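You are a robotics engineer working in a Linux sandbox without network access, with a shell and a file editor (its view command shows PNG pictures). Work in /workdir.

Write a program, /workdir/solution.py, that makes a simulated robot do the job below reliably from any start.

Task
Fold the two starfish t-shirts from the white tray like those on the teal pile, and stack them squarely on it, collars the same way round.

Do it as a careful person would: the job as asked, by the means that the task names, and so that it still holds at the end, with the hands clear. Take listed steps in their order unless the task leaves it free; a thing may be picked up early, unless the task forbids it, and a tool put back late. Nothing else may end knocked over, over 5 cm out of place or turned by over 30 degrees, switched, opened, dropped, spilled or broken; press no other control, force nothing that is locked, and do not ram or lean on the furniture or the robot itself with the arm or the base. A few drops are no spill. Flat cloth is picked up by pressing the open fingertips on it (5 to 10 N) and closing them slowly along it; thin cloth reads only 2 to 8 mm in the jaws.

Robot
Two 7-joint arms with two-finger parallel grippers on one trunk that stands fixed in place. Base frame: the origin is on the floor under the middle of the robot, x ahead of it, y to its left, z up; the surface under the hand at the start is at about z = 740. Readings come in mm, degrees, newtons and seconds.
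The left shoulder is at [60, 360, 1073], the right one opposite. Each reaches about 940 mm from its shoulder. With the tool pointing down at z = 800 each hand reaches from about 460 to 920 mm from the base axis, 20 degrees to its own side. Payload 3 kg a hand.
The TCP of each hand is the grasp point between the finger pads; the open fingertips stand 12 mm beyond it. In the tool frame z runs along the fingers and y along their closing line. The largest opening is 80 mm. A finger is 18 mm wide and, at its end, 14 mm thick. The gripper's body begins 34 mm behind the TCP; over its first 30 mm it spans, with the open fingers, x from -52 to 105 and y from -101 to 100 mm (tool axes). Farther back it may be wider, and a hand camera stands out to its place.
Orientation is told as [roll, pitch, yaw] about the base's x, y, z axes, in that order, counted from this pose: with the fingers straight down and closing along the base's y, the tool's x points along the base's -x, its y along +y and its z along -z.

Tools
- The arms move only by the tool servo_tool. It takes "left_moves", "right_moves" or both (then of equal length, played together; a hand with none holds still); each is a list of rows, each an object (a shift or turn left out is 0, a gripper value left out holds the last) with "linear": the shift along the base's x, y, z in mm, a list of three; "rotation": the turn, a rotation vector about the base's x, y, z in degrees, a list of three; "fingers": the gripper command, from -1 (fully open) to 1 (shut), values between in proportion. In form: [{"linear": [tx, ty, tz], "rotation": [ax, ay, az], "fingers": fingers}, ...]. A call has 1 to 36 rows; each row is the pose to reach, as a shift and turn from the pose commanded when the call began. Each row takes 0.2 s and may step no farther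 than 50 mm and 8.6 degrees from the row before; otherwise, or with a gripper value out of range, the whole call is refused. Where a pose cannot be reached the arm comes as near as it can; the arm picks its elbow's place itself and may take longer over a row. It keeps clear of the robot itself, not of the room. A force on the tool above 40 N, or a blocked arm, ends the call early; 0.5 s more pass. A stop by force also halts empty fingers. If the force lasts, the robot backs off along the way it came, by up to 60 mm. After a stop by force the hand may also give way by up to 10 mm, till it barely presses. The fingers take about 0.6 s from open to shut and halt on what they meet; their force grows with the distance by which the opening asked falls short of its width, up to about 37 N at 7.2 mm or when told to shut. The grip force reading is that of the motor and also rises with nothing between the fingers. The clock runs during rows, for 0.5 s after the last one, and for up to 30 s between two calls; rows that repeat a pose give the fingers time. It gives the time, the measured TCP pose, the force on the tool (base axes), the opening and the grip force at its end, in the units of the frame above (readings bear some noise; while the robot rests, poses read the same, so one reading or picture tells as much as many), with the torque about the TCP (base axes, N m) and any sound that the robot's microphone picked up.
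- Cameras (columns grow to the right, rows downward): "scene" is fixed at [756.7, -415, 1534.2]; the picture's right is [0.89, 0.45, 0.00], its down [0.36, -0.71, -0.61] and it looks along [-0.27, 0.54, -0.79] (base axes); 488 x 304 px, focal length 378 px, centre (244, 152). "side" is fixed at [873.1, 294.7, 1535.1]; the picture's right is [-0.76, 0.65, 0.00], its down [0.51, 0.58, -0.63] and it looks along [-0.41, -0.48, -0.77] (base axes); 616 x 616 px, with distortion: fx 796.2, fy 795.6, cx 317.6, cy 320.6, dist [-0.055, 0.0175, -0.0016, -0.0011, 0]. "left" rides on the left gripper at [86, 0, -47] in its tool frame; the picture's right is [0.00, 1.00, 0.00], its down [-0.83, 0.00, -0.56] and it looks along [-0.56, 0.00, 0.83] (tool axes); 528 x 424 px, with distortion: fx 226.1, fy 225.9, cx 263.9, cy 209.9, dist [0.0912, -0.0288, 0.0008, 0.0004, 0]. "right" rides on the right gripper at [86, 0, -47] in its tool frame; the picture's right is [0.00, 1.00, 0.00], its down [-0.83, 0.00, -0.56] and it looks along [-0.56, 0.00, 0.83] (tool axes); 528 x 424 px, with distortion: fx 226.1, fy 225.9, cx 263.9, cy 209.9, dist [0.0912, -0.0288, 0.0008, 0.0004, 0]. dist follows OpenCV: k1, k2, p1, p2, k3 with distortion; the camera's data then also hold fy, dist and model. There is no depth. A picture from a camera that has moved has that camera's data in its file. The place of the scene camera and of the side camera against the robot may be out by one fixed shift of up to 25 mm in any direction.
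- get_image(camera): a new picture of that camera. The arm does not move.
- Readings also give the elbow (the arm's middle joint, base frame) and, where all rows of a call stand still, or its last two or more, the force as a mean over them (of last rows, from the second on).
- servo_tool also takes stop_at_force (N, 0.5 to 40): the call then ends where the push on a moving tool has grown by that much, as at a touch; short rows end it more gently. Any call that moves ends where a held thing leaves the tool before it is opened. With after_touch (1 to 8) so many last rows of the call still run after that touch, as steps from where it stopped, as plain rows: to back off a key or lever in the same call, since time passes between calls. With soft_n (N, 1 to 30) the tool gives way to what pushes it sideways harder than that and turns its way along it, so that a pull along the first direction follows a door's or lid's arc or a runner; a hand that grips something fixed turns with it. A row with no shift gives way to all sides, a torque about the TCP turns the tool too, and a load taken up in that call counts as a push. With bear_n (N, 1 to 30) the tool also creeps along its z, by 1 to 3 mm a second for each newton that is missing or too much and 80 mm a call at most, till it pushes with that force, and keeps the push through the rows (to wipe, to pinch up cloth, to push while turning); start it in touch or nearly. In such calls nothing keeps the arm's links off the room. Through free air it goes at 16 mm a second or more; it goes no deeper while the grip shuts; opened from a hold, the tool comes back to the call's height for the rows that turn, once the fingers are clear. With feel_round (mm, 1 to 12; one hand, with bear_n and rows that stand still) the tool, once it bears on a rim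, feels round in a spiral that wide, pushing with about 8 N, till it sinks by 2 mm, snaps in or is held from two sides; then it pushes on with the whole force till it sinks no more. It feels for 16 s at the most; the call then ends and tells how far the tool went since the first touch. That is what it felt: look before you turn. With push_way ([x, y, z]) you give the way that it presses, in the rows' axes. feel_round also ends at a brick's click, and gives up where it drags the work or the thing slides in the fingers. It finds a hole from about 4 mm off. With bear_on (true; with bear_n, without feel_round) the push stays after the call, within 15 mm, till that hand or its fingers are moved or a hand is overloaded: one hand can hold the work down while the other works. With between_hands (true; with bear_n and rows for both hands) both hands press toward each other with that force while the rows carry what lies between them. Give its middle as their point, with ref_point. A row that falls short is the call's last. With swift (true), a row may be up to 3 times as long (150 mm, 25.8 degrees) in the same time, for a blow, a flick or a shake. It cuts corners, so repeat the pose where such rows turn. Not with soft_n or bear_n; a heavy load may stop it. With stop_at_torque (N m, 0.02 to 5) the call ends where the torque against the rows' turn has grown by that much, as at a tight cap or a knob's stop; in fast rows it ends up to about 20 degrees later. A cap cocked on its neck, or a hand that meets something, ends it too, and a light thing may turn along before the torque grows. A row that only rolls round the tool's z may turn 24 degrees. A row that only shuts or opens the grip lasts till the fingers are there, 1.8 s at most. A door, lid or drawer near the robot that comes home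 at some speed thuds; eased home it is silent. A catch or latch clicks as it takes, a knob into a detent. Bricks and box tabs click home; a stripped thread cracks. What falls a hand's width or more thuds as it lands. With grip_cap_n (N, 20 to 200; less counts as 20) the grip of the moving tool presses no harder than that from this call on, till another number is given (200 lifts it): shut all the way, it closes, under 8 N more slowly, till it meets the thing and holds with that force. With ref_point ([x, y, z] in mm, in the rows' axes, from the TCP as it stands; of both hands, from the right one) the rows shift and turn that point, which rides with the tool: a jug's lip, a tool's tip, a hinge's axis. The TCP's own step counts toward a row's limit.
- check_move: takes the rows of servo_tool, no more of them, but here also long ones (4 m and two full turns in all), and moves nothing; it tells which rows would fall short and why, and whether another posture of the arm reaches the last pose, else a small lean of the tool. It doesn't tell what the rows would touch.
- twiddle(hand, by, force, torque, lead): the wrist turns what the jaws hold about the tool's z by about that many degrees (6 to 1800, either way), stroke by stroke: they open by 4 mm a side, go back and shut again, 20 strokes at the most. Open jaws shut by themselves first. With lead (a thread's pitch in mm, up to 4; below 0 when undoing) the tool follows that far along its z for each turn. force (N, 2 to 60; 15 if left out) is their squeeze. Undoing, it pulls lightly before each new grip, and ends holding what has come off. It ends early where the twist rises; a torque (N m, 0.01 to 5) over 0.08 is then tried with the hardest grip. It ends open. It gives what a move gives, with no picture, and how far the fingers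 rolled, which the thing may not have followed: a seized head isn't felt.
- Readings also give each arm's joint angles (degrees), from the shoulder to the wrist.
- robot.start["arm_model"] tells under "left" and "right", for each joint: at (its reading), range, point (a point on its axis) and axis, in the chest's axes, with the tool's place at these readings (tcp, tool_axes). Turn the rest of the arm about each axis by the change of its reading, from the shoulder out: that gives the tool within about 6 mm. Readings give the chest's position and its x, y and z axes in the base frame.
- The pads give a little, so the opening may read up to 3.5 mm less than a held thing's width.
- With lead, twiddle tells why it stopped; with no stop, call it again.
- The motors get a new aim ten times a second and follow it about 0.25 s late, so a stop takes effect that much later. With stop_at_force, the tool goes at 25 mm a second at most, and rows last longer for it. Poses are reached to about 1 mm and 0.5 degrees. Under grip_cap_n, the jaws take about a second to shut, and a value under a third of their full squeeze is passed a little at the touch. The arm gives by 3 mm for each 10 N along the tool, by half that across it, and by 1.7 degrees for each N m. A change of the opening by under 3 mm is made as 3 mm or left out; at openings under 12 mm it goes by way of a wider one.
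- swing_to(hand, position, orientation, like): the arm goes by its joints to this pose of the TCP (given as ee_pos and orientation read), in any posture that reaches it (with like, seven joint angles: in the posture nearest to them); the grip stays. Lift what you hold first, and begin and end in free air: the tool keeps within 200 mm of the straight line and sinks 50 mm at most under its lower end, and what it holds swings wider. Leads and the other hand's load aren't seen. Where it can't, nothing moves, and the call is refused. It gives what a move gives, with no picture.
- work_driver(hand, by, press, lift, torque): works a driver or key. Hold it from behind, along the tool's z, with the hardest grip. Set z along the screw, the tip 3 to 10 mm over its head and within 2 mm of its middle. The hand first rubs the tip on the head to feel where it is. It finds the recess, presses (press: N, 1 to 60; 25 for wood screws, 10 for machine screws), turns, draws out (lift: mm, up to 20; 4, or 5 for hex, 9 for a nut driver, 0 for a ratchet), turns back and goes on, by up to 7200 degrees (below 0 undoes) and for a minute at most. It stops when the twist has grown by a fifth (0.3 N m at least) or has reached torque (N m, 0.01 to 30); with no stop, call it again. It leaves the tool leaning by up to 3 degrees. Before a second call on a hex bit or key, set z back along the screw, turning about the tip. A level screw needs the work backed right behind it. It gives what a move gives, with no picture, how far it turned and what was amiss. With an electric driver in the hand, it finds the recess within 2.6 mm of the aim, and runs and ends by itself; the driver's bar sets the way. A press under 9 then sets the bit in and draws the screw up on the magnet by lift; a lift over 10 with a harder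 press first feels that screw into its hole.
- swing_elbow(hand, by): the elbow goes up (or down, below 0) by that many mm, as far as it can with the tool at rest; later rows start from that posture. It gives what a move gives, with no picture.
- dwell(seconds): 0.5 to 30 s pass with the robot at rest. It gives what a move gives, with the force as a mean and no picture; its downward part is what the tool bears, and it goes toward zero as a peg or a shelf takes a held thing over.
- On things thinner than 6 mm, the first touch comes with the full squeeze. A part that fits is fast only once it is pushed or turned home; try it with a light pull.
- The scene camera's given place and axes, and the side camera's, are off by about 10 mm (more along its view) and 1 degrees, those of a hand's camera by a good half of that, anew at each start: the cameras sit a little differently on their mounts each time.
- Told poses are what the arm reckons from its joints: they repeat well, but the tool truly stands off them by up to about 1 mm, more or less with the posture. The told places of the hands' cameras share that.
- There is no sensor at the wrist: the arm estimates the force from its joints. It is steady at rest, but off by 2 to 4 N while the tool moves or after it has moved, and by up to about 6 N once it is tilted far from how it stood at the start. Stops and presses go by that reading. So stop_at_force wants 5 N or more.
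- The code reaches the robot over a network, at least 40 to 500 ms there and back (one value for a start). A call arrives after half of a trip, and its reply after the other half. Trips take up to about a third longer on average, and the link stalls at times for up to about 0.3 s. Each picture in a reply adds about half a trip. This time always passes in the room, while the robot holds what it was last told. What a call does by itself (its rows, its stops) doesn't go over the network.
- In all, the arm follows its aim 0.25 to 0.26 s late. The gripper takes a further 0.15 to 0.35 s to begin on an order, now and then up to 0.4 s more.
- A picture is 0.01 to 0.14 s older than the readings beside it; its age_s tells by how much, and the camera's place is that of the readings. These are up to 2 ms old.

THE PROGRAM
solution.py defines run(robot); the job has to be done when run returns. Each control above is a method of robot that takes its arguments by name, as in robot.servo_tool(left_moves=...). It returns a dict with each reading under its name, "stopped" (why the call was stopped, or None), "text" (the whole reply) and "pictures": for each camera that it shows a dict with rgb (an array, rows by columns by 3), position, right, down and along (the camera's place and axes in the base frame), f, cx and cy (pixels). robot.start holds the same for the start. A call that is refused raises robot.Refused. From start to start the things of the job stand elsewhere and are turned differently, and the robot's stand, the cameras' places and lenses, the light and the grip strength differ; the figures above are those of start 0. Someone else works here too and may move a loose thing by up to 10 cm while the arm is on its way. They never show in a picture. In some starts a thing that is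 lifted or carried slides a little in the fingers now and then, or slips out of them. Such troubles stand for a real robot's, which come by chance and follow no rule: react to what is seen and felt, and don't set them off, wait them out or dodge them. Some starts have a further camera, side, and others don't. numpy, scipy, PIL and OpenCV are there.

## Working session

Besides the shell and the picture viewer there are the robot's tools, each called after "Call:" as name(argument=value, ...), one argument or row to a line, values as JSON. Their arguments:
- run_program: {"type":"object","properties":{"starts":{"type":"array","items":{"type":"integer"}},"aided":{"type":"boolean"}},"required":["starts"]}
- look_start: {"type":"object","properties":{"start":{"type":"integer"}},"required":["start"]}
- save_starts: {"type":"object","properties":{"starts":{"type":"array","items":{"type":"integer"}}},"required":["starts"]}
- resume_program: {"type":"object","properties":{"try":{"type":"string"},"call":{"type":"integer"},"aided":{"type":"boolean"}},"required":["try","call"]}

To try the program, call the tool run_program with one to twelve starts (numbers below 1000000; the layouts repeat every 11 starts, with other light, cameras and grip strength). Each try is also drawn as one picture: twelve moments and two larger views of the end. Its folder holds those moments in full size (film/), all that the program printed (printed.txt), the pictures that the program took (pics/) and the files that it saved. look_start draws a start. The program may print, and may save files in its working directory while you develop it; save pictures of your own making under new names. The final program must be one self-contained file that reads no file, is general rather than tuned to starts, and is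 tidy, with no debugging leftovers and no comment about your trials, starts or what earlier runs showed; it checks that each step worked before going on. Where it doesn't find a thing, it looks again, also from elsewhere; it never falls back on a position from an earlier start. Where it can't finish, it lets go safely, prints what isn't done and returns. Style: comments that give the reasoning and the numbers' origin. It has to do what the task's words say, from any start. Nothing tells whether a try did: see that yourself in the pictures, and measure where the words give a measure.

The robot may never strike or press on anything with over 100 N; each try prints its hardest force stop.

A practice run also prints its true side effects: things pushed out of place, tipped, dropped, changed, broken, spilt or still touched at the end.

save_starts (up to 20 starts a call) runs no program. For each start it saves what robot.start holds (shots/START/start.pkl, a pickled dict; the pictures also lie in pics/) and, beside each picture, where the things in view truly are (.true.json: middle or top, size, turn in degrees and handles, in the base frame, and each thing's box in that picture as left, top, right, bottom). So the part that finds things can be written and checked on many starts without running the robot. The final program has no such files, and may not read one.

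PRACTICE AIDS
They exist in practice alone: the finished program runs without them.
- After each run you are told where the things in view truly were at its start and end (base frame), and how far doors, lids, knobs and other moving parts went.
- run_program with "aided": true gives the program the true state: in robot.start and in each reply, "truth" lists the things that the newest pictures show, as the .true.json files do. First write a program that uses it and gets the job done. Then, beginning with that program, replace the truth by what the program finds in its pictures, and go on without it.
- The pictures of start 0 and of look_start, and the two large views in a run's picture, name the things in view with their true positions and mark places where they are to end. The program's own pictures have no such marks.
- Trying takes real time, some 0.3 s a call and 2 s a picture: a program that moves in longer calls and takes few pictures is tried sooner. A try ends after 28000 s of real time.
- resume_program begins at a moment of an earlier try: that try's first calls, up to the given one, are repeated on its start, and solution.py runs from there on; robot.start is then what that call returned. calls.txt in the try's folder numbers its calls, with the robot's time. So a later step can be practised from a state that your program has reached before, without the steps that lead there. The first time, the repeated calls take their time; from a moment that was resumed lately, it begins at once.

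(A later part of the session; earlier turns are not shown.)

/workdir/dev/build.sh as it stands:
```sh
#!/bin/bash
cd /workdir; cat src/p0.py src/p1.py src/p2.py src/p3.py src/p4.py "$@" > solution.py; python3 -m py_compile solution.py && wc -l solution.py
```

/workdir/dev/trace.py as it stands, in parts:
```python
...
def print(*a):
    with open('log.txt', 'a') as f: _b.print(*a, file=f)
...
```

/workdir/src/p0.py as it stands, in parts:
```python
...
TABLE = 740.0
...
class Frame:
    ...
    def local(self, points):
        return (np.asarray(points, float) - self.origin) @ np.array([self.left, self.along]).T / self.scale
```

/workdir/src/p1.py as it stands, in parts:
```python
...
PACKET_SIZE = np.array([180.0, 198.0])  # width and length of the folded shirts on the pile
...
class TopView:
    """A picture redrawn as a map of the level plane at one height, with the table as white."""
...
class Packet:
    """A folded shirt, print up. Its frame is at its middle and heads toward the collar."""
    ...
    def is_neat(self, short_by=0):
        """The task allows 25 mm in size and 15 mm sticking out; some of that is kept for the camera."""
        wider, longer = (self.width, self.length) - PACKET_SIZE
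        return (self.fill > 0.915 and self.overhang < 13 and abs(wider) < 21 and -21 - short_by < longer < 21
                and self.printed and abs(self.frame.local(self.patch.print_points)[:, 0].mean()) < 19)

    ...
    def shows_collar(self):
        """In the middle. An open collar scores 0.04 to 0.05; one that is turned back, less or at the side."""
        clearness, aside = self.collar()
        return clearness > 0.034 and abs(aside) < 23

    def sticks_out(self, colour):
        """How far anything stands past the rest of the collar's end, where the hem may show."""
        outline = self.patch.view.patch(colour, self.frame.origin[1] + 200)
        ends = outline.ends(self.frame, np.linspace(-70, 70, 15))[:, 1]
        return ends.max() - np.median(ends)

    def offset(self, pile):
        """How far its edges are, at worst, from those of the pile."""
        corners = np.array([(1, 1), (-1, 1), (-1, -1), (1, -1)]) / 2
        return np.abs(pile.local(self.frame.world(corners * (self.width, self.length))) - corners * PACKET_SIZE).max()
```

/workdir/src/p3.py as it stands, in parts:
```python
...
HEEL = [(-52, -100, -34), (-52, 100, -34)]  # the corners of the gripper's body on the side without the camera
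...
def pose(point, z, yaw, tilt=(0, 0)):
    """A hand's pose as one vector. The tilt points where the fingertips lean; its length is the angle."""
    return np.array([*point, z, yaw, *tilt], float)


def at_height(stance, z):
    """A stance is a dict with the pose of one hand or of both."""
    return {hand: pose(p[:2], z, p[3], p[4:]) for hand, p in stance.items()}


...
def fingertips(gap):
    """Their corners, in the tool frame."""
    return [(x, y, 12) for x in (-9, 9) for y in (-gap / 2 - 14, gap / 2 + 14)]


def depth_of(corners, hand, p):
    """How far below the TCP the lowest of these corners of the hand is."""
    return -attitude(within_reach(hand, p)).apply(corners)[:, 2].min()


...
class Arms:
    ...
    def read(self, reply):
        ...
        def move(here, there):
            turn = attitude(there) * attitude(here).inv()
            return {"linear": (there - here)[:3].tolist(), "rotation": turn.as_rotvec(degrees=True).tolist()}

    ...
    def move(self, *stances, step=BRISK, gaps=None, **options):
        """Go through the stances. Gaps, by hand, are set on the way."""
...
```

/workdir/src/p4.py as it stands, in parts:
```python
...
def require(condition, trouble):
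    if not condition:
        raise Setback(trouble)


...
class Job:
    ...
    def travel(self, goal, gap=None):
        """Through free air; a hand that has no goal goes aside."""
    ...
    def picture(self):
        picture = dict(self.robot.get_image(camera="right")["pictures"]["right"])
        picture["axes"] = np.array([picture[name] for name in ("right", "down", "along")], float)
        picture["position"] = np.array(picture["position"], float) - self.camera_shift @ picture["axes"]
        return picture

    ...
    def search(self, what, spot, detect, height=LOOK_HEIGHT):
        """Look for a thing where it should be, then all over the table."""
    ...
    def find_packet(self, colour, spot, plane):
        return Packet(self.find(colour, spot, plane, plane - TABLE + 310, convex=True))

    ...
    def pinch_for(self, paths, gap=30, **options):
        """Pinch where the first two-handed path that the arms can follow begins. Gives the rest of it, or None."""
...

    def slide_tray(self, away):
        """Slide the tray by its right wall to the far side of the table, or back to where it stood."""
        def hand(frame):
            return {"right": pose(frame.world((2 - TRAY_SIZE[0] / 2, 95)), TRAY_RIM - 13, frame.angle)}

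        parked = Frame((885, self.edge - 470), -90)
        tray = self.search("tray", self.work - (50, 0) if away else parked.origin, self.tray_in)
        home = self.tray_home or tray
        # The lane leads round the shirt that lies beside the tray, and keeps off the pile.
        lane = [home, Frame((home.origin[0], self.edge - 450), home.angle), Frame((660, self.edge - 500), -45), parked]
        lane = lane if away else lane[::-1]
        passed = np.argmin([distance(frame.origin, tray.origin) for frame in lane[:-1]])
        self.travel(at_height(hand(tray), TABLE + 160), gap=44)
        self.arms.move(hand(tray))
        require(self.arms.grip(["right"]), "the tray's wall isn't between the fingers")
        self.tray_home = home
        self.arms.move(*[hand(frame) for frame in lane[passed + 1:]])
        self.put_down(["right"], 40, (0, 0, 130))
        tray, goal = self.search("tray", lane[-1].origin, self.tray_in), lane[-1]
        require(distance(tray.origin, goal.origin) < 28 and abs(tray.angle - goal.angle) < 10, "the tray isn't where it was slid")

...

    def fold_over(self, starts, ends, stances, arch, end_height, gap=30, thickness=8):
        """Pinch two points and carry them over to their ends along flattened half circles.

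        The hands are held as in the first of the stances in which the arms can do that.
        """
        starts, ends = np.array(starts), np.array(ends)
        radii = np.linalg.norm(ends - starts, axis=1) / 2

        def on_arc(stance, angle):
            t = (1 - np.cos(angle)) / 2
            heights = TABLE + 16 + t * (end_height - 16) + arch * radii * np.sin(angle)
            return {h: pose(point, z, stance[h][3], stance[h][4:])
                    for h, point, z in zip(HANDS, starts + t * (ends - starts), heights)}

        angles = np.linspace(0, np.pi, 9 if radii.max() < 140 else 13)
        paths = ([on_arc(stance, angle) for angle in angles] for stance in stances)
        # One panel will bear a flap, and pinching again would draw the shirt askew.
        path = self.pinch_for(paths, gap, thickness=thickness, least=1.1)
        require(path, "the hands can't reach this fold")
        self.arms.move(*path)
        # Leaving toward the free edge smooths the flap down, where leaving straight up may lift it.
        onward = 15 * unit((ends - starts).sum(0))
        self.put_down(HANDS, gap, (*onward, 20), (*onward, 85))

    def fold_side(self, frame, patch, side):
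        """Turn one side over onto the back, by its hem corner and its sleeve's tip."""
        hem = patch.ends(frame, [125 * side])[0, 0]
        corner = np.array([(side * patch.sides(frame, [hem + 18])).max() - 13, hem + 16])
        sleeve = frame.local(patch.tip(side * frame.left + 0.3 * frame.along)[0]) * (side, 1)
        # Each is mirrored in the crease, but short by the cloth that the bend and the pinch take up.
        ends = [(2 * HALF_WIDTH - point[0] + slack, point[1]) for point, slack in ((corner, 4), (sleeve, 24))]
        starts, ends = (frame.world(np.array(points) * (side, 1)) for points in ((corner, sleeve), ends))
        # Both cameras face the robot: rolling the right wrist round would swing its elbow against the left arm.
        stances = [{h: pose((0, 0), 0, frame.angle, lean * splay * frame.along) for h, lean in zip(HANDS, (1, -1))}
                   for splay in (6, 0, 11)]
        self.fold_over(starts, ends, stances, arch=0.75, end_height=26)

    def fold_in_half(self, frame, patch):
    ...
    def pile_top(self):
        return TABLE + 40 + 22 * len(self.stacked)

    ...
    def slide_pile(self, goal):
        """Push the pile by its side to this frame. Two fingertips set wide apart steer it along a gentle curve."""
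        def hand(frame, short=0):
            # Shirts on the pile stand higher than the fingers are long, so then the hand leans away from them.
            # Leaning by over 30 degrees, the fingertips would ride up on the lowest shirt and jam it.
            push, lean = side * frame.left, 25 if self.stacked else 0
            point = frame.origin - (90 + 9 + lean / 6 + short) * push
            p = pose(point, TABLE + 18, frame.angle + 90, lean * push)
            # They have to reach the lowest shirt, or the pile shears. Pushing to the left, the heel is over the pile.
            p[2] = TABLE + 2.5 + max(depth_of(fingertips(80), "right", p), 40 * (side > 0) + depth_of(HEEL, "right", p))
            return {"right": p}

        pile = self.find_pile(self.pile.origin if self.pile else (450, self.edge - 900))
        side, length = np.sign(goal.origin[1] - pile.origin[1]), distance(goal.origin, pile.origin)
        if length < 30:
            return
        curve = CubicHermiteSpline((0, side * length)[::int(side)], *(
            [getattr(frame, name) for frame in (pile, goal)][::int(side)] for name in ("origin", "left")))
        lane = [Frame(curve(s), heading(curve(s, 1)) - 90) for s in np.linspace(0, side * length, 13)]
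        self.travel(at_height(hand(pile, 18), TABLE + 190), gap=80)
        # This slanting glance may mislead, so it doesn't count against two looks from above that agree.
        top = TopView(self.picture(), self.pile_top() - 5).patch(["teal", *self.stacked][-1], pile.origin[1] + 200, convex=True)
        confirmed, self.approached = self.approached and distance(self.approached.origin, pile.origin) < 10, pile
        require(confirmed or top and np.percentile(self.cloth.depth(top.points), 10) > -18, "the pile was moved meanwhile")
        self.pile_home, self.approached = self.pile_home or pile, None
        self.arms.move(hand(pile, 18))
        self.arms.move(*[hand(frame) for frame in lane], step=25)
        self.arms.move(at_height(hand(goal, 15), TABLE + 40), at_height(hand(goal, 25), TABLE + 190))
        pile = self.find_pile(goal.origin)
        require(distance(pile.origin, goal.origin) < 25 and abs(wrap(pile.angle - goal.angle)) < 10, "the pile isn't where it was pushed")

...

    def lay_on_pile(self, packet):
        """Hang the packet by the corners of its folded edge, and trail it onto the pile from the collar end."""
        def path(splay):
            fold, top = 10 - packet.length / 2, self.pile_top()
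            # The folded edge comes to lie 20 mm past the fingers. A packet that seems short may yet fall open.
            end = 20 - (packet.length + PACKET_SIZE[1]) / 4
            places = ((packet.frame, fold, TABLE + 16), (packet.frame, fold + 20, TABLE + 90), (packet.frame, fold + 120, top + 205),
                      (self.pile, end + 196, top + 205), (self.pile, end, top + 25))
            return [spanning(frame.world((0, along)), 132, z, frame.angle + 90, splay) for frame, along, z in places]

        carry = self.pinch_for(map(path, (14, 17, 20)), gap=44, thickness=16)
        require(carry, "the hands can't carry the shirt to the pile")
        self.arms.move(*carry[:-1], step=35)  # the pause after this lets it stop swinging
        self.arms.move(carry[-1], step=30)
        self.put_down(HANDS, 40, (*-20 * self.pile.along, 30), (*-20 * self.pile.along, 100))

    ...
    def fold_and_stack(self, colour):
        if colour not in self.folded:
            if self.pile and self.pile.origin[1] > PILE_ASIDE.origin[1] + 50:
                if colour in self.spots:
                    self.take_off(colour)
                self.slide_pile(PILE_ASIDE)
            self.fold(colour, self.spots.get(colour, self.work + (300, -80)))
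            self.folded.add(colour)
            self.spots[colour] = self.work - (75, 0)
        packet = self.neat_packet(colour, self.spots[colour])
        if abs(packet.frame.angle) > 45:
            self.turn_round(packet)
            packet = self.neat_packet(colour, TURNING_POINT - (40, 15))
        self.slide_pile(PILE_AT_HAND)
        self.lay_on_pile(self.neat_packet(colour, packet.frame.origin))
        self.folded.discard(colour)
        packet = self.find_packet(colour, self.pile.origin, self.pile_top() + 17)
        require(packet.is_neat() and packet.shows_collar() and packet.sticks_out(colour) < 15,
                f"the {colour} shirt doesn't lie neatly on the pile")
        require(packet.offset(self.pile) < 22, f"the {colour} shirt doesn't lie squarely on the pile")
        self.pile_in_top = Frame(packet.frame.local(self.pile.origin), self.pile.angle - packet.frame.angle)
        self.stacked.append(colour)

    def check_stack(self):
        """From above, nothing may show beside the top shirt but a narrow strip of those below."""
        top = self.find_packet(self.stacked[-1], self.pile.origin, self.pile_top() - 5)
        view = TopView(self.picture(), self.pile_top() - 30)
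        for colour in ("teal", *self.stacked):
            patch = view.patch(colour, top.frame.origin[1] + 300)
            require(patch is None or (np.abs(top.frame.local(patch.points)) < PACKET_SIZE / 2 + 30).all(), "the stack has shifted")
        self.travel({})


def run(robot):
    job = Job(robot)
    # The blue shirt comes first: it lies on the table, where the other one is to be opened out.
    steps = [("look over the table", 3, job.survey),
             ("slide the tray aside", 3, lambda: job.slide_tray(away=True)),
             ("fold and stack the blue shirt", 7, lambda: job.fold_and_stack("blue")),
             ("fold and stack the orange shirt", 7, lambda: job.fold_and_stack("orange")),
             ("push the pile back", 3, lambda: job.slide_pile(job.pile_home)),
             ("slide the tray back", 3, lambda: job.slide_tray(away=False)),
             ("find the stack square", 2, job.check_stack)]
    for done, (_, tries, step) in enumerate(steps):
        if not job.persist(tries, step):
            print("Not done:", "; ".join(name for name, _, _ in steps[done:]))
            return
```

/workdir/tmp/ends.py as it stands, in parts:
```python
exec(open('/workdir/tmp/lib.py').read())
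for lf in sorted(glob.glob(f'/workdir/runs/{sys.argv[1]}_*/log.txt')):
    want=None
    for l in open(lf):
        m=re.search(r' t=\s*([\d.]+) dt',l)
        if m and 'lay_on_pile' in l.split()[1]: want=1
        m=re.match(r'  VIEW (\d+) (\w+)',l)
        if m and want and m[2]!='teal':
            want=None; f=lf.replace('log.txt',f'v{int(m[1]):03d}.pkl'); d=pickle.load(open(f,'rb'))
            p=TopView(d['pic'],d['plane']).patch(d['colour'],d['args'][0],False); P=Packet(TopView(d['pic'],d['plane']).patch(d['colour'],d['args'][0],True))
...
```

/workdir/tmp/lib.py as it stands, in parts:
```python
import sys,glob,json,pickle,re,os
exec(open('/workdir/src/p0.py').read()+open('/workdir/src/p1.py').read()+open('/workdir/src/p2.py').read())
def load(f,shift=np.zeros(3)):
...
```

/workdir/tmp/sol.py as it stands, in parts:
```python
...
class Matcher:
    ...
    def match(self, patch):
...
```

View /workdir/tmp/a.png

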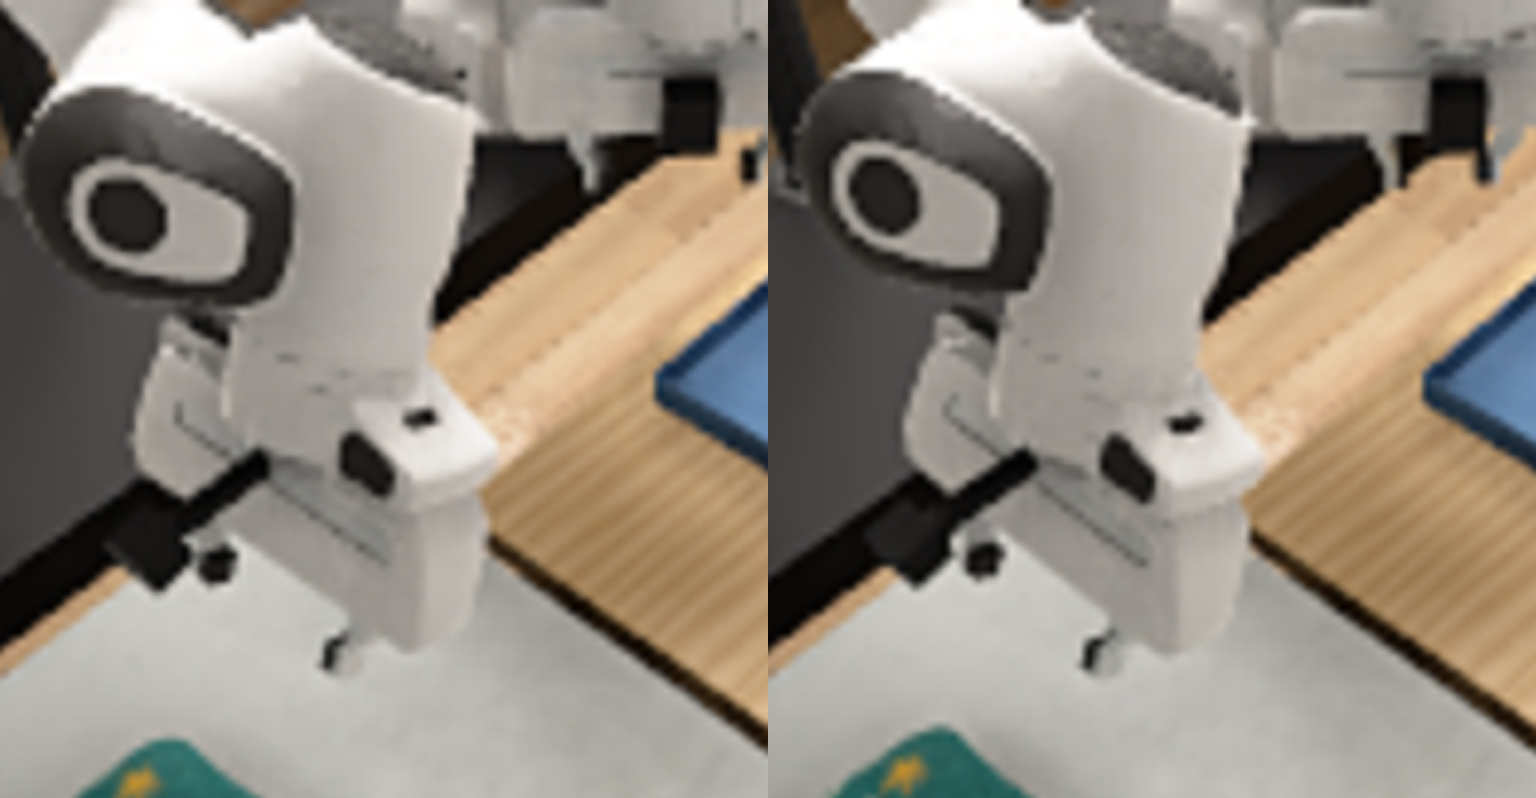

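Call:
run_program(
  starts=[0,1,2,3,4,5,6,7,8,9,10,11],
  aided=true,
)

```text
start 0: the program ran to its end; ended at 253 s after 150 calls; force stops 1, the hardest at 40 N; side effects: tee pile was pushed out of place; picture: runs/036_start0/film.png
truly, at the start (base frame, mm): orange t-shirt middle [366.0, -182.0, 780.0], its own corners (two of the hem, then the upper outer ends) [[451.0, -178.0, 751.0], [374.0, -150.0, 746.0], [308.0, -102.0, 747.0], [383.0, -265.0, 751.0]], the middle of its top edge [281.0, -203.0, 755.0], 19% lying open; blue t-shirt middle [805.0, -101.0, 770.0], its own corners (two of the hem, then the upper outer ends) [[844.0, -67.0, 742.0], [849.0, -128.0, 741.0], [840.0, -174.0, 741.0], [767.0, -81.0, 741.0]], the middle of its top edge [834.0, -152.0, 768.0], 20% lying open; t-shirt tray middle [452.0, -193.0, 762.0], turned -102.0 degrees; blue gift tray middle [608.0, 340.0, 755.0], turned -90.0 degrees
truly, at the end (base frame, mm): orange t-shirt middle [875.0, -328.0, 772.0], its own corners (two of the hem, then the upper outer ends) [[912.0, -421.0, 749.0], [914.0, -329.0, 746.0], [946.0, -256.0, 751.0], [797.0, -375.0, 752.0]], the middle of its top edge [830.0, -256.0, 750.0], 21% lying open; blue t-shirt middle [805.0, -101.0, 770.0], its own corners (two of the hem, then the upper outer ends) [[844.0, -67.0, 742.0], [849.0, -128.0, 741.0], [840.0, -174.0, 741.0], [767.0, -81.0, 741.0]], the middle of its top edge [834.0, -152.0, 768.0], 20% lying open; folded teal t-shirt middle [439.0, -379.0, 770.0], turned -87.0 degrees; folded teal t-shirt middle [439.0, -375.0, 750.0], turned -88.0 degrees; blue gift tray middle [608.0, 340.0, 755.0], turned -90.0 degrees
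end 252.1 465

start 1: the program ran to its end; ended at 210 s after 150 calls; force stops 1, the hardest at 40 N; side effects: tee pile was pushed out of place; picture: runs/036_start1/film.png
truly, at the start (base frame, mm): orange t-shirt middle [398.0, -178.0, 780.0], its own corners (two of the hem, then the upper outer ends) [[483.0, -175.0, 751.0], [407.0, -145.0, 746.0], [341.0, -97.0, 747.0], [414.0, -261.0, 751.0]], the middle of its top edge [312.0, -197.0, 755.0], 19% lying open; blue t-shirt middle [809.0, -132.0, 770.0], its own corners (two of the hem, then the upper outer ends) [[854.0, -106.0, 742.0], [847.0, -167.0, 741.0], [830.0, -210.0, 741.0], [775.0, -105.0, 741.0]], the middle of its top edge [828.0, -188.0, 768.0], 20% lying open; t-shirt tray middle [484.0, -190.0, 762.0], turned -102.0 degrees; blue gift tray middle [608.0, 290.0, 755.0], turned -90.0 degrees
truly, at the end (base frame, mm): orange t-shirt middle [879.0, -388.0, 776.0], its own corners (two of the hem, then the upper outer ends) [[903.0, -476.0, 750.0], [916.0, -393.0, 746.0], [945.0, -309.0, 748.0], [803.0, -426.0, 750.0]], the middle of its top edge [841.0, -312.0, 754.0], 19% lying open; blue t-shirt middle [809.0, -132.0, 770.0], its own corners (two of the hem, then the upper outer ends) [[854.0, -106.0, 742.0], [847.0, -167.0, 741.0], [830.0, -210.0, 741.0], [775.0, -105.0, 741.0]], the middle of its top edge [828.0, -188.0, 768.0], 20% lying open; folded teal t-shirt middle [440.0, -373.0, 770.0], turned -86.0 degrees; folded teal t-shirt middle [441.0, -374.0, 750.0], turned -87.0 degrees; blue gift tray middle [608.0, 290.0, 755.0], turned -90.0 degrees
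end 209.9 422

start 2: the program ran to its end; ended at 283 s after 161 calls; force stops 1, the hardest at 40 N; side effects: tee pile was pushed out of place; tee tray was pushed out of place; picture: runs/036_start2/film.png
truly, at the start (base frame, mm): orange t-shirt middle [392.0, -329.0, 780.0], its own corners (two of the hem, then the upper outer ends) [[467.0, -290.0, 751.0], [385.0, -296.0, 746.0], [305.0, -280.0, 747.0], [441.0, -397.0, 751.0]], the middle of its top edge [322.0, -383.0, 755.0], 19% lying open; blue t-shirt middle [827.0, -184.0, 770.0], its own corners (two of the hem, then the upper outer ends) [[877.0, -168.0, 742.0], [857.0, -226.0, 741.0], [830.0, -265.0, 741.0], [800.0, -150.0, 741.0]], the middle of its top edge [833.0, -243.0, 768.0], 20% lying open; t-shirt tray middle [474.0, -303.0, 762.0], turned -77.0 degrees; blue gift tray middle [608.0, 240.0, 755.0], turned -90.0 degrees
truly, at the end (base frame, mm): orange t-shirt middle [876.0, -437.0, 776.0], its own corners (two of the hem, then the upper outer ends) [[901.0, -524.0, 750.0], [913.0, -442.0, 746.0], [942.0, -358.0, 748.0], [800.0, -476.0, 750.0]], the middle of its top edge [838.0, -361.0, 754.0], 19% lying open; blue t-shirt middle [827.0, -184.0, 770.0], its own corners (two of the hem, then the upper outer ends) [[877.0, -168.0, 742.0], [857.0, -226.0, 741.0], [830.0, -265.0, 741.0], [800.0, -150.0, 741.0]], the middle of its top edge [833.0, -243.0, 768.0], 20% lying open; folded teal t-shirt middle [441.0, -376.0, 770.0], turned -89.0 degrees; folded teal t-shirt middle [441.0, -375.0, 750.0], turned -88.0 degrees; blue gift tray middle [608.0, 240.0, 755.0], turned -90.0 degrees
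end 282.5 514

start 3: the program ran to its end; ended at 284 s after 162 calls; force stops 1, the hardest at 40 N; side effects: tee pile was pushed out of place; picture: runs/036_start3/film.png
truly, at the start (base frame, mm): orange t-shirt middle [383.0, -241.0, 780.0], its own corners (two of the hem, then the upper outer ends) [[467.0, -236.0, 751.0], [390.0, -208.0, 746.0], [323.0, -162.0, 746.0], [401.0, -324.0, 751.0]], the middle of its top edge [297.0, -264.0, 755.0], 19% lying open; blue t-shirt middle [818.0, -176.0, 770.0], its own corners (two of the hem, then the upper outer ends) [[870.0, -172.0, 742.0], [837.0, -224.0, 741.0], [802.0, -255.0, 741.0], [799.0, -136.0, 741.0]], the middle of its top edge [810.0, -234.0, 768.0], 20% lying open; t-shirt tray middle [469.0, -250.0, 762.0], turned -101.0 degrees; blue gift tray middle [608.0, 240.0, 755.0], turned -90.0 degrees
truly, at the end (base frame, mm): orange t-shirt middle [878.0, -438.0, 776.0], its own corners (two of the hem, then the upper outer ends) [[902.0, -525.0, 750.0], [915.0, -443.0, 746.0], [944.0, -360.0, 748.0], [802.0, -476.0, 751.0]], the middle of its top edge [841.0, -361.0, 754.0], 20% lying open; blue t-shirt middle [818.0, -176.0, 770.0], its own corners (two of the hem, then the upper outer ends) [[870.0, -172.0, 742.0], [837.0, -224.0, 741.0], [802.0, -255.0, 741.0], [799.0, -136.0, 741.0]], the middle of its top edge [810.0, -234.0, 768.0], 20% lying open; folded teal t-shirt middle [442.0, -379.0, 770.0], turned -86.0 degrees; folded teal t-shirt middle [441.0, -375.0, 750.0], turned -87.0 degrees; blue gift tray middle [608.0, 240.0, 755.0], turned -90.0 degrees
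end 282.9 515

start 4: the program ran to its end; ended at 290 s after 161 calls; force stops 0; side effects: tee pile was pushed out of place; picture: runs/036_start4/film.png
truly, at the start (base frame, mm): orange t-shirt middle [363.0, -37.0, 780.0], its own corners (two of the hem, then the upper outer ends) [[440.0, -4.0, 751.0], [359.0, -4.0, 746.0], [280.0, 16.0, 747.0], [409.0, -109.0, 751.0]], the middle of its top edge [290.0, -88.0, 755.0], 19% lying open; blue t-shirt middle [791.0, 49.0, 770.0], its own corners (two of the hem, then the upper outer ends) [[839.0, 67.0, 742.0], [823.0, 8.0, 741.0], [799.0, -32.0, 741.0], [762.0, 81.0, 741.0]], the middle of its top edge [800.0, -9.0, 768.0], 20% lying open; blue gift tray middle [608.0, 440.0, 755.0], turned -90.0 degrees; t-shirt tray middle [447.0, -17.0, 762.0], turned -80.0 degrees
truly, at the end (base frame, mm): orange t-shirt middle [880.0, -238.0, 777.0], its own corners (two of the hem, then the upper outer ends) [[903.0, -325.0, 750.0], [917.0, -243.0, 746.0], [947.0, -161.0, 748.0], [803.0, -275.0, 751.0]], the middle of its top edge [843.0, -161.0, 754.0], 20% lying open; blue t-shirt middle [791.0, 49.0, 770.0], its own corners (two of the hem, then the upper outer ends) [[839.0, 67.0, 742.0], [823.0, 8.0, 741.0], [799.0, -32.0, 741.0], [762.0, 81.0, 741.0]], the middle of its top edge [800.0, -9.0, 768.0], 20% lying open; folded teal t-shirt middle [438.0, -380.0, 770.0], turned -87.0 degrees; folded teal t-shirt middle [436.0, -375.0, 750.0], turned -88.0 degrees; blue gift tray middle [608.0, 440.0, 755.0], turned -90.0 degrees
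end 289.9 535

start 5: the program ran to its end; ended at 273 s after 161 calls; force stops 0; side effects: tee pile was pushed out of place; picture: runs/036_start5/film.png
truly, at the start (base frame, mm): orange t-shirt middle [391.0, -185.0, 780.0], its own corners (two of the hem, then the upper outer ends) [[460.0, -137.0, 751.0], [380.0, -153.0, 746.0], [299.0, -148.0, 746.0], [449.0, -246.0, 751.0]], the middle of its top edge [329.0, -248.0, 755.0], 19% lying open; blue t-shirt middle [780.0, -72.0, 770.0], its own corners (two of the hem, then the upper outer ends) [[827.0, -49.0, 742.0], [815.0, -109.0, 741.0], [794.0, -151.0, 741.0], [749.0, -42.0, 741.0]], the middle of its top edge [794.0, -129.0, 768.0], 20% lying open; blue gift tray middle [608.0, 340.0, 755.0], turned -90.0 degrees; t-shirt tray middle [469.0, -148.0, 762.0], turned -69.0 degrees
truly, at the end (base frame, mm): orange t-shirt middle [879.0, -336.0, 776.0], its own corners (two of the hem, then the upper outer ends) [[903.0, -423.0, 750.0], [917.0, -341.0, 746.0], [946.0, -259.0, 748.0], [803.0, -374.0, 751.0]], the middle of its top edge [842.0, -259.0, 754.0], 20% lying open; blue t-shirt middle [780.0, -72.0, 770.0], its own corners (two of the hem, then the upper outer ends) [[827.0, -49.0, 742.0], [815.0, -109.0, 741.0], [794.0, -151.0, 741.0], [749.0, -42.0, 741.0]], the middle of its top edge [794.0, -129.0, 768.0], 20% lying open; folded teal t-shirt middle [442.0, -379.0, 770.0], turned -89.0 degrees; folded teal t-shirt middle [441.0, -375.0, 750.0], turned -88.0 degrees; blue gift tray middle [608.0, 340.0, 755.0], turned -90.0 degrees
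end 272.3 495

start 6: the program ran to its end; ended at 250 s after 161 calls; force stops 0; side effects: tee pile was pushed out of place; picture: runs/036_start6/film.png
truly, at the start (base frame, mm): orange t-shirt middle [358.0, -49.0, 780.0], its own corners (two of the hem, then the upper outer ends) [[442.0, -41.0, 751.0], [364.0, -16.0, 746.0], [296.0, 28.0, 747.0], [379.0, -131.0, 751.0]], the middle of its top edge [273.0, -74.0, 755.0], 19% lying open; blue t-shirt middle [791.0, 50.0, 770.0], its own corners (two of the hem, then the upper outer ends) [[839.0, 69.0, 742.0], [823.0, 10.0, 741.0], [799.0, -31.0, 741.0], [761.0, 81.0, 741.0]], the middle of its top edge [801.0, -8.0, 768.0], 20% lying open; blue gift tray middle [608.0, 440.0, 755.0], turned -90.0 degrees; t-shirt tray middle [444.0, -56.0, 762.0], turned -99.0 degrees
truly, at the end (base frame, mm): orange t-shirt middle [880.0, -234.0, 776.0], its own corners (two of the hem, then the upper outer ends) [[904.0, -322.0, 750.0], [918.0, -239.0, 746.0], [947.0, -156.0, 748.0], [804.0, -271.0, 751.0]], the middle of its top edge [844.0, -157.0, 754.0], 20% lying open; blue t-shirt middle [791.0, 50.0, 770.0], its own corners (two of the hem, then the upper outer ends) [[839.0, 69.0, 742.0], [823.0, 10.0, 741.0], [799.0, -31.0, 741.0], [761.0, 81.0, 741.0]], the middle of its top edge [801.0, -8.0, 768.0], 20% lying open; folded teal t-shirt middle [432.0, -375.0, 770.0], turned -86.0 degrees; folded teal t-shirt middle [432.0, -374.0, 750.0], turned -88.0 degrees; blue gift tray middle [608.0, 440.0, 755.0], turned -90.0 degrees
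end 249.6 445

start 7: the program ran to its end; ended at 301 s after 173 calls; force stops 1, the hardest at 40 N; side effects: tee pile was pushed out of place; picture: runs/036_start7/film.png
truly, at the start (base frame, mm): orange t-shirt middle [397.0, -104.0, 780.0], its own corners (two of the hem, then the upper outer ends) [[481.0, -91.0, 751.0], [401.0, -70.0, 746.0], [330.0, -30.0, 747.0], [423.0, -184.0, 751.0]], the middle of its top edge [314.0, -134.0, 755.0], 19% lying open; blue t-shirt middle [812.0, -108.0, 770.0], its own corners (two of the hem, then the upper outer ends) [[856.0, -79.0, 742.0], [853.0, -140.0, 741.0], [838.0, -184.0, 741.0], [777.0, -82.0, 741.0]], the middle of its top edge [834.0, -162.0, 768.0], 20% lying open; t-shirt tray middle [484.0, -105.0, 762.0], turned -95.0 degrees; blue gift tray middle [608.0, 340.0, 755.0], turned -90.0 degrees
truly, at the end (base frame, mm): orange t-shirt middle [878.0, -335.0, 776.0], its own corners (two of the hem, then the upper outer ends) [[903.0, -423.0, 750.0], [915.0, -340.0, 746.0], [944.0, -256.0, 748.0], [802.0, -374.0, 751.0]], the middle of its top edge [840.0, -259.0, 754.0], 20% lying open; blue t-shirt middle [812.0, -108.0, 770.0], its own corners (two of the hem, then the upper outer ends) [[856.0, -79.0, 742.0], [853.0, -140.0, 741.0], [838.0, -184.0, 741.0], [777.0, -82.0, 741.0]], the middle of its top edge [834.0, -162.0, 768.0], 20% lying open; folded teal t-shirt middle [442.0, -375.0, 770.0], turned -83.0 degrees; blue gift tray middle [608.0, 340.0, 755.0], turned -90.0 degrees
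end 300.2 520

start 8: the program ran to its end; ended at 294 s after 161 calls; force stops 0; side effects: tee pile was pushed out of place; picture: runs/036_start8/film.png
truly, at the start (base frame, mm): orange t-shirt middle [379.0, -319.0, 780.0], its own corners (two of the hem, then the upper outer ends) [[454.0, -281.0, 751.0], [373.0, -286.0, 746.0], [293.0, -269.0, 747.0], [428.0, -388.0, 751.0]], the middle of its top edge [309.0, -373.0, 755.0], 19% lying open; blue t-shirt middle [801.0, -167.0, 770.0], its own corners (two of the hem, then the upper outer ends) [[845.0, -139.0, 742.0], [841.0, -200.0, 741.0], [826.0, -244.0, 741.0], [766.0, -142.0, 741.0]], the middle of its top edge [823.0, -222.0, 768.0], 20% lying open; t-shirt tray middle [461.0, -294.0, 762.0], turned -78.0 degrees; blue gift tray middle [608.0, 240.0, 755.0], turned -90.0 degrees
truly, at the end (base frame, mm): orange t-shirt middle [878.0, -438.0, 777.0], its own corners (two of the hem, then the upper outer ends) [[902.0, -524.0, 750.0], [915.0, -442.0, 746.0], [945.0, -360.0, 748.0], [801.0, -475.0, 750.0]], the middle of its top edge [842.0, -360.0, 754.0], 19% lying open; blue t-shirt middle [801.0, -167.0, 770.0], its own corners (two of the hem, then the upper outer ends) [[845.0, -139.0, 742.0], [841.0, -200.0, 741.0], [826.0, -244.0, 741.0], [766.0, -142.0, 741.0]], the middle of its top edge [823.0, -222.0, 768.0], 20% lying open; folded teal t-shirt middle [433.0, -379.0, 770.0], turned -88.0 degrees; folded teal t-shirt middle [431.0, -375.0, 750.0], turned -88.0 degrees; blue gift tray middle [608.0, 240.0, 755.0], turned -90.0 degrees
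end 293.3 512

start 9: the program ran to its end; ended at 314 s after 161 calls; force stops 0; side effects: tee pile was pushed out of place; picture: runs/036_start9/film.png
truly, at the start (base frame, mm): orange t-shirt middle [373.0, 3.0, 780.0], its own corners (two of the hem, then the upper outer ends) [[457.0, 14.0, 751.0], [378.0, 36.0, 746.0], [307.0, 77.0, 747.0], [398.0, -78.0, 751.0]], the middle of its top edge [289.0, -26.0, 755.0], 19% lying open; blue t-shirt middle [786.0, 53.0, 770.0], its own corners (two of the hem, then the upper outer ends) [[834.0, 73.0, 742.0], [820.0, 13.0, 741.0], [798.0, -27.0, 741.0], [756.0, 83.0, 741.0]], the middle of its top edge [798.0, -5.0, 768.0], 20% lying open; t-shirt tray middle [460.0, 0.0, 762.0], turned -96.0 degrees; blue gift tray middle [608.0, 440.0, 755.0], turned -90.0 degrees
truly, at the end (base frame, mm): orange t-shirt middle [881.0, -244.0, 777.0], its own corners (two of the hem, then the upper outer ends) [[904.0, -330.0, 750.0], [917.0, -248.0, 746.0], [948.0, -167.0, 748.0], [804.0, -280.0, 751.0]], the middle of its top edge [844.0, -166.0, 755.0], 19% lying open; blue t-shirt middle [786.0, 53.0, 770.0], its own corners (two of the hem, then the upper outer ends) [[834.0, 73.0, 742.0], [820.0, 13.0, 741.0], [798.0, -27.0, 741.0], [756.0, 83.0, 741.0]], the middle of its top edge [798.0, -5.0, 768.0], 20% lying open; folded teal t-shirt middle [433.0, -375.0, 770.0], turned -85.0 degrees; folded teal t-shirt middle [436.0, -374.0, 750.0], turned -88.0 degrees; blue gift tray middle [608.0, 440.0, 755.0], turned -90.0 degrees
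end 313.2 502

start 10: the program ran to its end; ended at 312 s after 161 calls; force stops 0; side effects: tee pile was pushed out of place; picture: runs/036_start10/film.png
truly, at the start (base frame, mm): orange t-shirt middle [371.0, -201.0, 780.0], its own corners (two of the hem, then the upper outer ends) [[452.0, -175.0, 751.0], [370.0, -168.0, 746.0], [293.0, -140.0, 747.0], [410.0, -277.0, 751.0]], the middle of its top edge [294.0, -245.0, 755.0], 19% lying open; blue t-shirt middle [800.0, -137.0, 770.0], its own corners (two of the hem, then the upper outer ends) [[841.0, -104.0, 742.0], [843.0, -166.0, 741.0], [831.0, -211.0, 741.0], [763.0, -114.0, 741.0]], the middle of its top edge [826.0, -189.0, 768.0], 20% lying open; t-shirt tray middle [457.0, -188.0, 762.0], turned -86.0 degrees; blue gift tray middle [608.0, 290.0, 755.0], turned -90.0 degrees
truly, at the end (base frame, mm): orange t-shirt middle [876.0, -389.0, 776.0], its own corners (two of the hem, then the upper outer ends) [[900.0, -476.0, 750.0], [914.0, -393.0, 746.0], [943.0, -310.0, 748.0], [800.0, -427.0, 751.0]], the middle of its top edge [839.0, -312.0, 754.0], 20% lying open; blue t-shirt middle [800.0, -137.0, 770.0], its own corners (two of the hem, then the upper outer ends) [[841.0, -104.0, 742.0], [843.0, -166.0, 741.0], [831.0, -211.0, 741.0], [763.0, -114.0, 741.0]], the middle of its top edge [826.0, -189.0, 768.0], 20% lying open; folded teal t-shirt middle [441.0, -377.0, 770.0], turned -89.0 degrees; folded teal t-shirt middle [441.0, -374.0, 750.0], turned -88.0 degrees; blue gift tray middle [608.0, 290.0, 755.0], turned -90.0 degrees
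end 310.6 521

start 11: the program ran to its end; ended at 242 s after 163 calls; force stops 0; side effects: tee pile was pushed out of place; picture: runs/036_start11/film.png
truly, at the start (base frame, mm): orange t-shirt middle [366.0, -182.0, 780.0], its own corners (two of the hem, then the upper outer ends) [[451.0, -178.0, 751.0], [374.0, -150.0, 746.0], [308.0, -102.0, 747.0], [383.0, -265.0, 751.0]], the middle of its top edge [281.0, -203.0, 755.0], 19% lying open; blue t-shirt middle [805.0, -101.0, 770.0], its own corners (two of the hem, then the upper outer ends) [[844.0, -67.0, 742.0], [849.0, -128.0, 741.0], [840.0, -174.0, 741.0], [767.0, -81.0, 741.0]], the middle of its top edge [834.0, -152.0, 768.0], 20% lying open; t-shirt tray middle [452.0, -193.0, 762.0], turned -102.0 degrees; blue gift tray middle [608.0, 340.0, 755.0], turned -90.0 degrees
truly, at the end (base frame, mm): orange t-shirt middle [878.0, -338.0, 777.0], its own corners (two of the hem, then the upper outer ends) [[904.0, -425.0, 750.0], [915.0, -342.0, 746.0], [944.0, -260.0, 748.0], [802.0, -376.0, 752.0]], the middle of its top edge [840.0, -261.0, 754.0], 19% lying open; blue t-shirt middle [805.0, -101.0, 770.0], its own corners (two of the hem, then the upper outer ends) [[844.0, -67.0, 742.0], [849.0, -128.0, 741.0], [840.0, -174.0, 741.0], [767.0, -81.0, 741.0]], the middle of its top edge [834.0, -152.0, 768.0], 20% lying open; folded teal t-shirt middle [442.0, -377.0, 770.0], turned -88.0 degrees; folded teal t-shirt middle [441.0, -374.0, 750.0], turned -87.0 degrees; blue gift tray middle [608.0, 340.0, 755.0], turned -90.0 degrees
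end 242.1 478
```

```bash
cd /workdir; for s in 0 1 2 3 7 11; do f=runs/036_start$s/log.txt; echo "== $s $(grep VAR $f)"; grep -E -B2 "stopped in row" $f | grep -v ">>" | cut -c1-230; grep -E "^Setback|STEP.*False" $f | cut -c1-70 | tr '\n' ';'; echo; done; grep -E "teal|Setback|STEP" runs/036_start7/log.txt | grep -v VIEW | tail -32 | cut -c1-100
```

```text
== 0 VAR [20, 2.5]
  VIEW 26 teal area=29 at [ 459. -684.] cut=False None
 99 _mine/slide_pile             n= 4 t=164.7 dt=2.4 real=3 |r [454, -790, 755] F=[-1, 0, 0] g=79.9 J=[-72, 45, 23, 104, -5, 49, -137]
Setback: stopped in row 4 (right hand): the force on the tool passed its limit at 40 N (the readings are from after the stop); the commanded pose is now the measured one
Setback: stopped in row 4 (right hand): the force on the tool passed i;STEP 7 False;
== 1 VAR [18, 2.5]
  VIEW 32 teal area=30 at [ 460. -681.] cut=False None
119 _mine/slide_pile             n= 4 t=168.3 dt=1.9 real=2 |r [460, -788, 756] F=[0, -1, 0] g=79.8 J=[-53, 42, 4, 105, 13, 47, -149]
Setback: stopped in row 4 (right hand): the force on the tool passed its limit at 40 N (the readings are from after the stop); the commanded pose is now the measured one
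Setback: stopped in row 4 (right hand): the force on the tool passed i;STEP 9 False;
== 2 VAR [20, 2.5]
 82 _mine/slide_pile             n= 4 t=145.5 dt=3.1 real=3 |r [451, -789, 758] F=[1, 2, -1] g=79.9 J=[-54, 42, 3, 105, 15, 49, -149]
 83 _mine/slide_pile             n=13 t=148.5 dt=3.0 real=5 |r [458, -572, 757] F=[1, 1, -1] g=79.9 J=[-45, 28, 13, 136, 20, 31, -145]
Setback: stopped in row 11 (right hand): the force on the tool passed its limit at 40 N (the readings are from after the stop); the commanded pose is now the measured one
Setback: stopped in row 11 (right hand): the force on the tool passed ;STEP 5 False;
== 3 VAR [15, 3.0]
 43 _mine/slide_pile             n= 4 t= 75.3 dt=2.3 real=2 |r [450, -787, 757] F=[0, -2, 1] g=79.9 J=[-64, 41, 15, 110, 0, 42, -140]
 44 _mine/slide_pile             n=13 t= 78.7 dt=3.4 real=6 |r [452, -516, 757] F=[-1, -2, -1] g=79.9 J=[-53, 26, 25, 145, 5, 19, -125]
Setback: stopped in row 13 (right hand): the force on the tool passed its limit at 40 N (the readings are from after the stop); the commanded pose is now the measured one
Setback: stopped in row 13 (right hand): the force on the tool passed ;STEP 1 False;
== 7 VAR [18, 2.5]
 25 _mine/slide_pile             n= 4 t= 46.0 dt=3.2 real=3 |r [490, -970, 755] F=[1, 0, 1] g=79.9 J=[-60, 61, 7, 70, -8, 49, -165]
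 26 _mine/slide_pile             n=25 t= 51.6 dt=5.6 real=9 |r [440, -523, 756] F=[1, -1, 1] g=79.9 J=[-26, 22, 1, 151, -5, 7, -105]
Setback: stopped in row 24 (right hand): the force on the tool passed its limit at 40 N (the readings are from after the stop); the commanded pose is now the measured one
Setback: stopped in row 24 (right hand): the force on the tool passed ;
== 11 VAR [12, 3.0]

  T teal [464.0, -669.0, 750.0] -92.0
  T teal [432.0, -375.0, 770.0] -86.0
  T teal [434.0, -375.0, 750.0] -87.0
STEP 9 True
  T teal [432.0, -375.0, 770.0] -86.0
  T teal [434.0, -375.0, 750.0] -87.0
  T teal [432.0, -375.0, 770.0] -86.0
  T teal [434.0, -375.0, 750.0] -87.0
  T teal [463.0, -667.0, 770.0] -90.0
  T teal [465.0, -669.0, 750.0] -92.0
STEP 10 True
  T teal [463.0, -667.0, 770.0] -90.0
  T teal [465.0, -669.0, 750.0] -92.0
  T teal [463.0, -667.0, 770.0] -90.0
  T teal [465.0, -669.0, 750.0] -92.0
  T teal [440.0, -375.0, 770.0] -85.0
  T teal [441.0, -374.0, 750.0] -88.0
STEP 11 True
  T teal [440.0, -375.0, 770.0] -85.0
  T teal [441.0, -374.0, 750.0] -88.0
  T teal [440.0, -375.0, 770.0] -85.0
  T teal [441.0, -374.0, 750.0] -88.0
  T teal [463.0, -668.0, 770.0] -89.0
  T teal [464.0, -670.0, 750.0] -92.0
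STEP 12 True
  T teal [463.0, -668.0, 770.0] -89.0
  T teal [464.0, -670.0, 750.0] -92.0
  T teal [463.0, -668.0, 770.0] -89.0
  T teal [464.0, -670.0, 750.0] -92.0
  T teal [442.0, -375.0, 770.0] -83.0
  T teal [442.0, -374.0, 750.0] -87.0
STEP 13 True
```

```bash
cd /workdir; grep -h -B1 "fold_in_half/fold_over" runs/03[14]_*/log.txt | grep -B1 -E "n=1[23]" | grep "_pi/pinch" | grep -oE "g=[0-9.]+" | sort | uniq -c | tr '\n' ' '; python3 - <<'E'
def sub(f,a,b):
    s=open(f).read(); assert s.count(a)==1,(a,s.count(a)); open(f,'w').write(s.replace(a,b))
p='src/p4.py'
sub(p,'''        def hand(frame, short=0):
            # Shirts on the pile stand higher than the fingers are long, so then the hand leans away from them.
            # Leaning by over 30 degrees, the fingertips would ride up on the lowest shirt and jam it.
            push, lean = side * frame.left, 25 if self.stacked else 0
            point = frame.origin - (90 + 9 + lean / 6 + short) * push
            p = pose(point, TABLE + 18, frame.angle + 90, lean * push)
            # They have to reach the lowest shirt, or the pile shears. Pushing to the left, the heel is over the pile.
            p[2] = TABLE + 2.5 + max(depth_of(fingertips(80), "right", p), 40 * (side > 0) + depth_of(HEEL, "right", p))
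            return {"right": p}
''','''        def hand(frame, short=0, up=0):
            # Shirts on the pile stand higher than the fingers are long, so then the hand leans away from them.
            # That lifts the fingertips' front corners: above the middle of the lowest shirt's round edge, they jam it.
            push, lean = side * frame.left, 19 if self.stacked else 0
            point = frame.origin - (90 + 9 + lean / 6 + short) * push
            p = pose(point, TABLE + 18, frame.angle + 90, lean * push)
            # The hand keeps its height to 2 mm. Pushing to the left, its heel is over the pile.
            p[2] = TABLE + 2.7 + up + max(depth_of(fingertips(80), "right", p), 40 * (side > 0) + depth_of(HEEL, "right", p))
            return {"right": p}
''')
sub(p,'''        if length < 30:
            return
''','''        if length < 30:
            self.pile_home = self.pile_home or pile
            return
''')
sub(p,'''        self.travel(at_height(hand(pile, 18), TABLE + 190), gap=80)
''','''        self.travel(hand(pile, 20, 175), gap=80)
''')
sub(p,'''        self.arms.move(hand(pile, 18))
        self.arms.move(*[hand(frame) for frame in lane], step=25)
        self.arms.move(at_height(hand(goal, 15), TABLE + 40), at_height(hand(goal, 25), TABLE + 190))
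''','''        self.arms.move(hand(pile, 20, 8))  # a brisk descent overshoots, so it ends short
        self.arms.move(hand(pile, 16), *[hand(frame) for frame in lane], step=25)
        self.arms.move(hand(goal, 15, 22), hand(goal, 25, 175))
''')
sub(p,'''    def fold_over(self, starts, ends, stances, arch, end_height, gap=30, thickness=8):''','''    def fold_over(self, starts, ends, stances, arch, end_height, gap=30, **pinch_options):''')
sub(p,'''        # One panel will bear a flap, and pinching again would draw the shirt askew.
        path = self.pinch_for(paths, gap, thickness=thickness, least=1.1)
''','''        path = self.pinch_for(paths, gap, **pinch_options)
''')
sub(p,'''        self.fold_over(starts, ends, stances, arch=0.75, end_height=26)
''','''        # One panel will bear a flap, and pinching again would draw the shirt askew.
        self.fold_over(starts, ends, stances, arch=0.75, end_height=26, least=1.1)
''')
sub(p,'''        require(packet.offset(self.pile) < 22, f"the {colour} shirt doesn't lie squarely on the pile")
''','''        require(packet.offset(self.pile) < 22 and packet.covers(["teal", *self.stacked]),
                f"the {colour} shirt doesn't lie squarely on the pile")
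''')
sub(p,'''        """From above, nothing may show beside the top shirt but a narrow strip of those below."""
        top = self.find_packet(self.stacked[-1], self.pile.origin, self.pile_top() - 5)
        view = TopView(self.picture(), self.pile_top() - 30)
        for colour in ("teal", *self.stacked):
            patch = view.patch(colour, top.frame.origin[1] + 300)
            require(patch is None or (np.abs(top.frame.local(patch.points)) < PACKET_SIZE / 2 + 30).all(), "the stack has shifted")
        self.travel({})
''','''        """Look at the stack where it is to stay, and take the hands clear."""
        top = self.find_packet(self.stacked[-1], self.pile.origin, self.pile_top() - 5)
        self.travel({})
        require(top.shows_collar() and top.covers(["teal", *self.stacked]), "the stack has shifted")
''')
sub(p,'("push the pile back", 3,','("push the pile back", 5,')
sub('src/p1.py','''    def offset(self, pile):''','''    def covers(self, colours):
        """Whether no more than a narrow strip of the shirts below shows beside it."""
        patches = [self.patch.view.patch(colour, self.frame.origin[1] + 200) for colour in colours]
        return all((np.abs(self.frame.local(patch.points)) < PACKET_SIZE / 2 + 25).all() for patch in patches if patch)

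    def offset(self, pile):''')
E
cat > tmp/cov.py <<'E'
exec(open('/workdir/tmp/lib.py').read())
for lf in sorted(glob.glob(f'/workdir/runs/{sys.argv[1]}_*/log.txt')):
    want=None; out=[]
    for l in open(lf):
        m=re.search(r' t=\s*([\d.]+) dt',l)
        if m and ('lay_on_pile' in l.split()[1] or 'slide_tray' in l.split()[1] and float(m[1])>100): want=1
        m=re.match(r'  VIEW (\d+) (\w+)',l)
        if m and want and m[2]!='teal':
            want=None; f=lf.replace('log.txt',f'v{int(m[1]):03d}.pkl'); d=pickle.load(open(f,'rb'))
            P=Packet(TopView(d['pic'],d['plane']).patch(d['colour'],d['args'][0],True))
            out.append((m[1],P.is_neat(),P.shows_collar(),round(P.sticks_out(d['colour'])),P.covers(['teal','blue',d['colour']])))
    print(lf.split('/')[3],out)
E
python3 tmp/cov.py 034 | sed 's/np.True_/T/g; s/np.False_/F/g; s/True/T/g; s/False/F/g'
```

```text
      1 g=1.2       1 g=1.7       5 g=1.8       3 g=1.9       2 g=2.0       1 g=2.1       4 g=2.2       2 g=2.3       3 g=2.4       2 g=2.6       6 g=2.9       1 g=3.0       1 g=3.1       3 g=3.2       1 g=3.3       1 g=3.4       1 g=3.9       1 g=4.1       1 g=4.8       1 g=8.6       1 g=8.9 034_start62 [('18', T, T, 8, T)]
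034_start63 [('18', T, T, 7, T), ('39', T, T, 4, T), ('62', T, T, 6, T), ('69', T, T, 7, T)]
034_start64 [('19', T, T, 9, T), ('43', T, T, 7, T)]
034_start65 [('26', T, T, 7, T), ('47', T, T, 5, T), ('51', T, T, 5, T)]
034_start66 [('28', T, T, 3, T)]
034_start67 [('17', T, T, 7, T), ('38', T, T, 7, T), ('42', T, T, 8, T)]
034_start68 [('16', T, T, 2, T), ('37', T, T, 8, T), ('41', T, T, 9, T)]
034_start69 [('16', T, T, 8, T), ('39', T, F, 12, T), ('60', T, T, 7, T), ('67', T, T, 7, T)]
034_start70 []
034_start71 [('18', T, T, 7, T), ('38', T, T, 17, T), ('42', T, F, 16, T)]
034_start72 [('19', T, F, 2, T), ('43', T, T, 7, T)]
034_start73 [('21', T, T, 6, T), ('42', T, T, 12, T), ('46', T, T, 12, T)]
```

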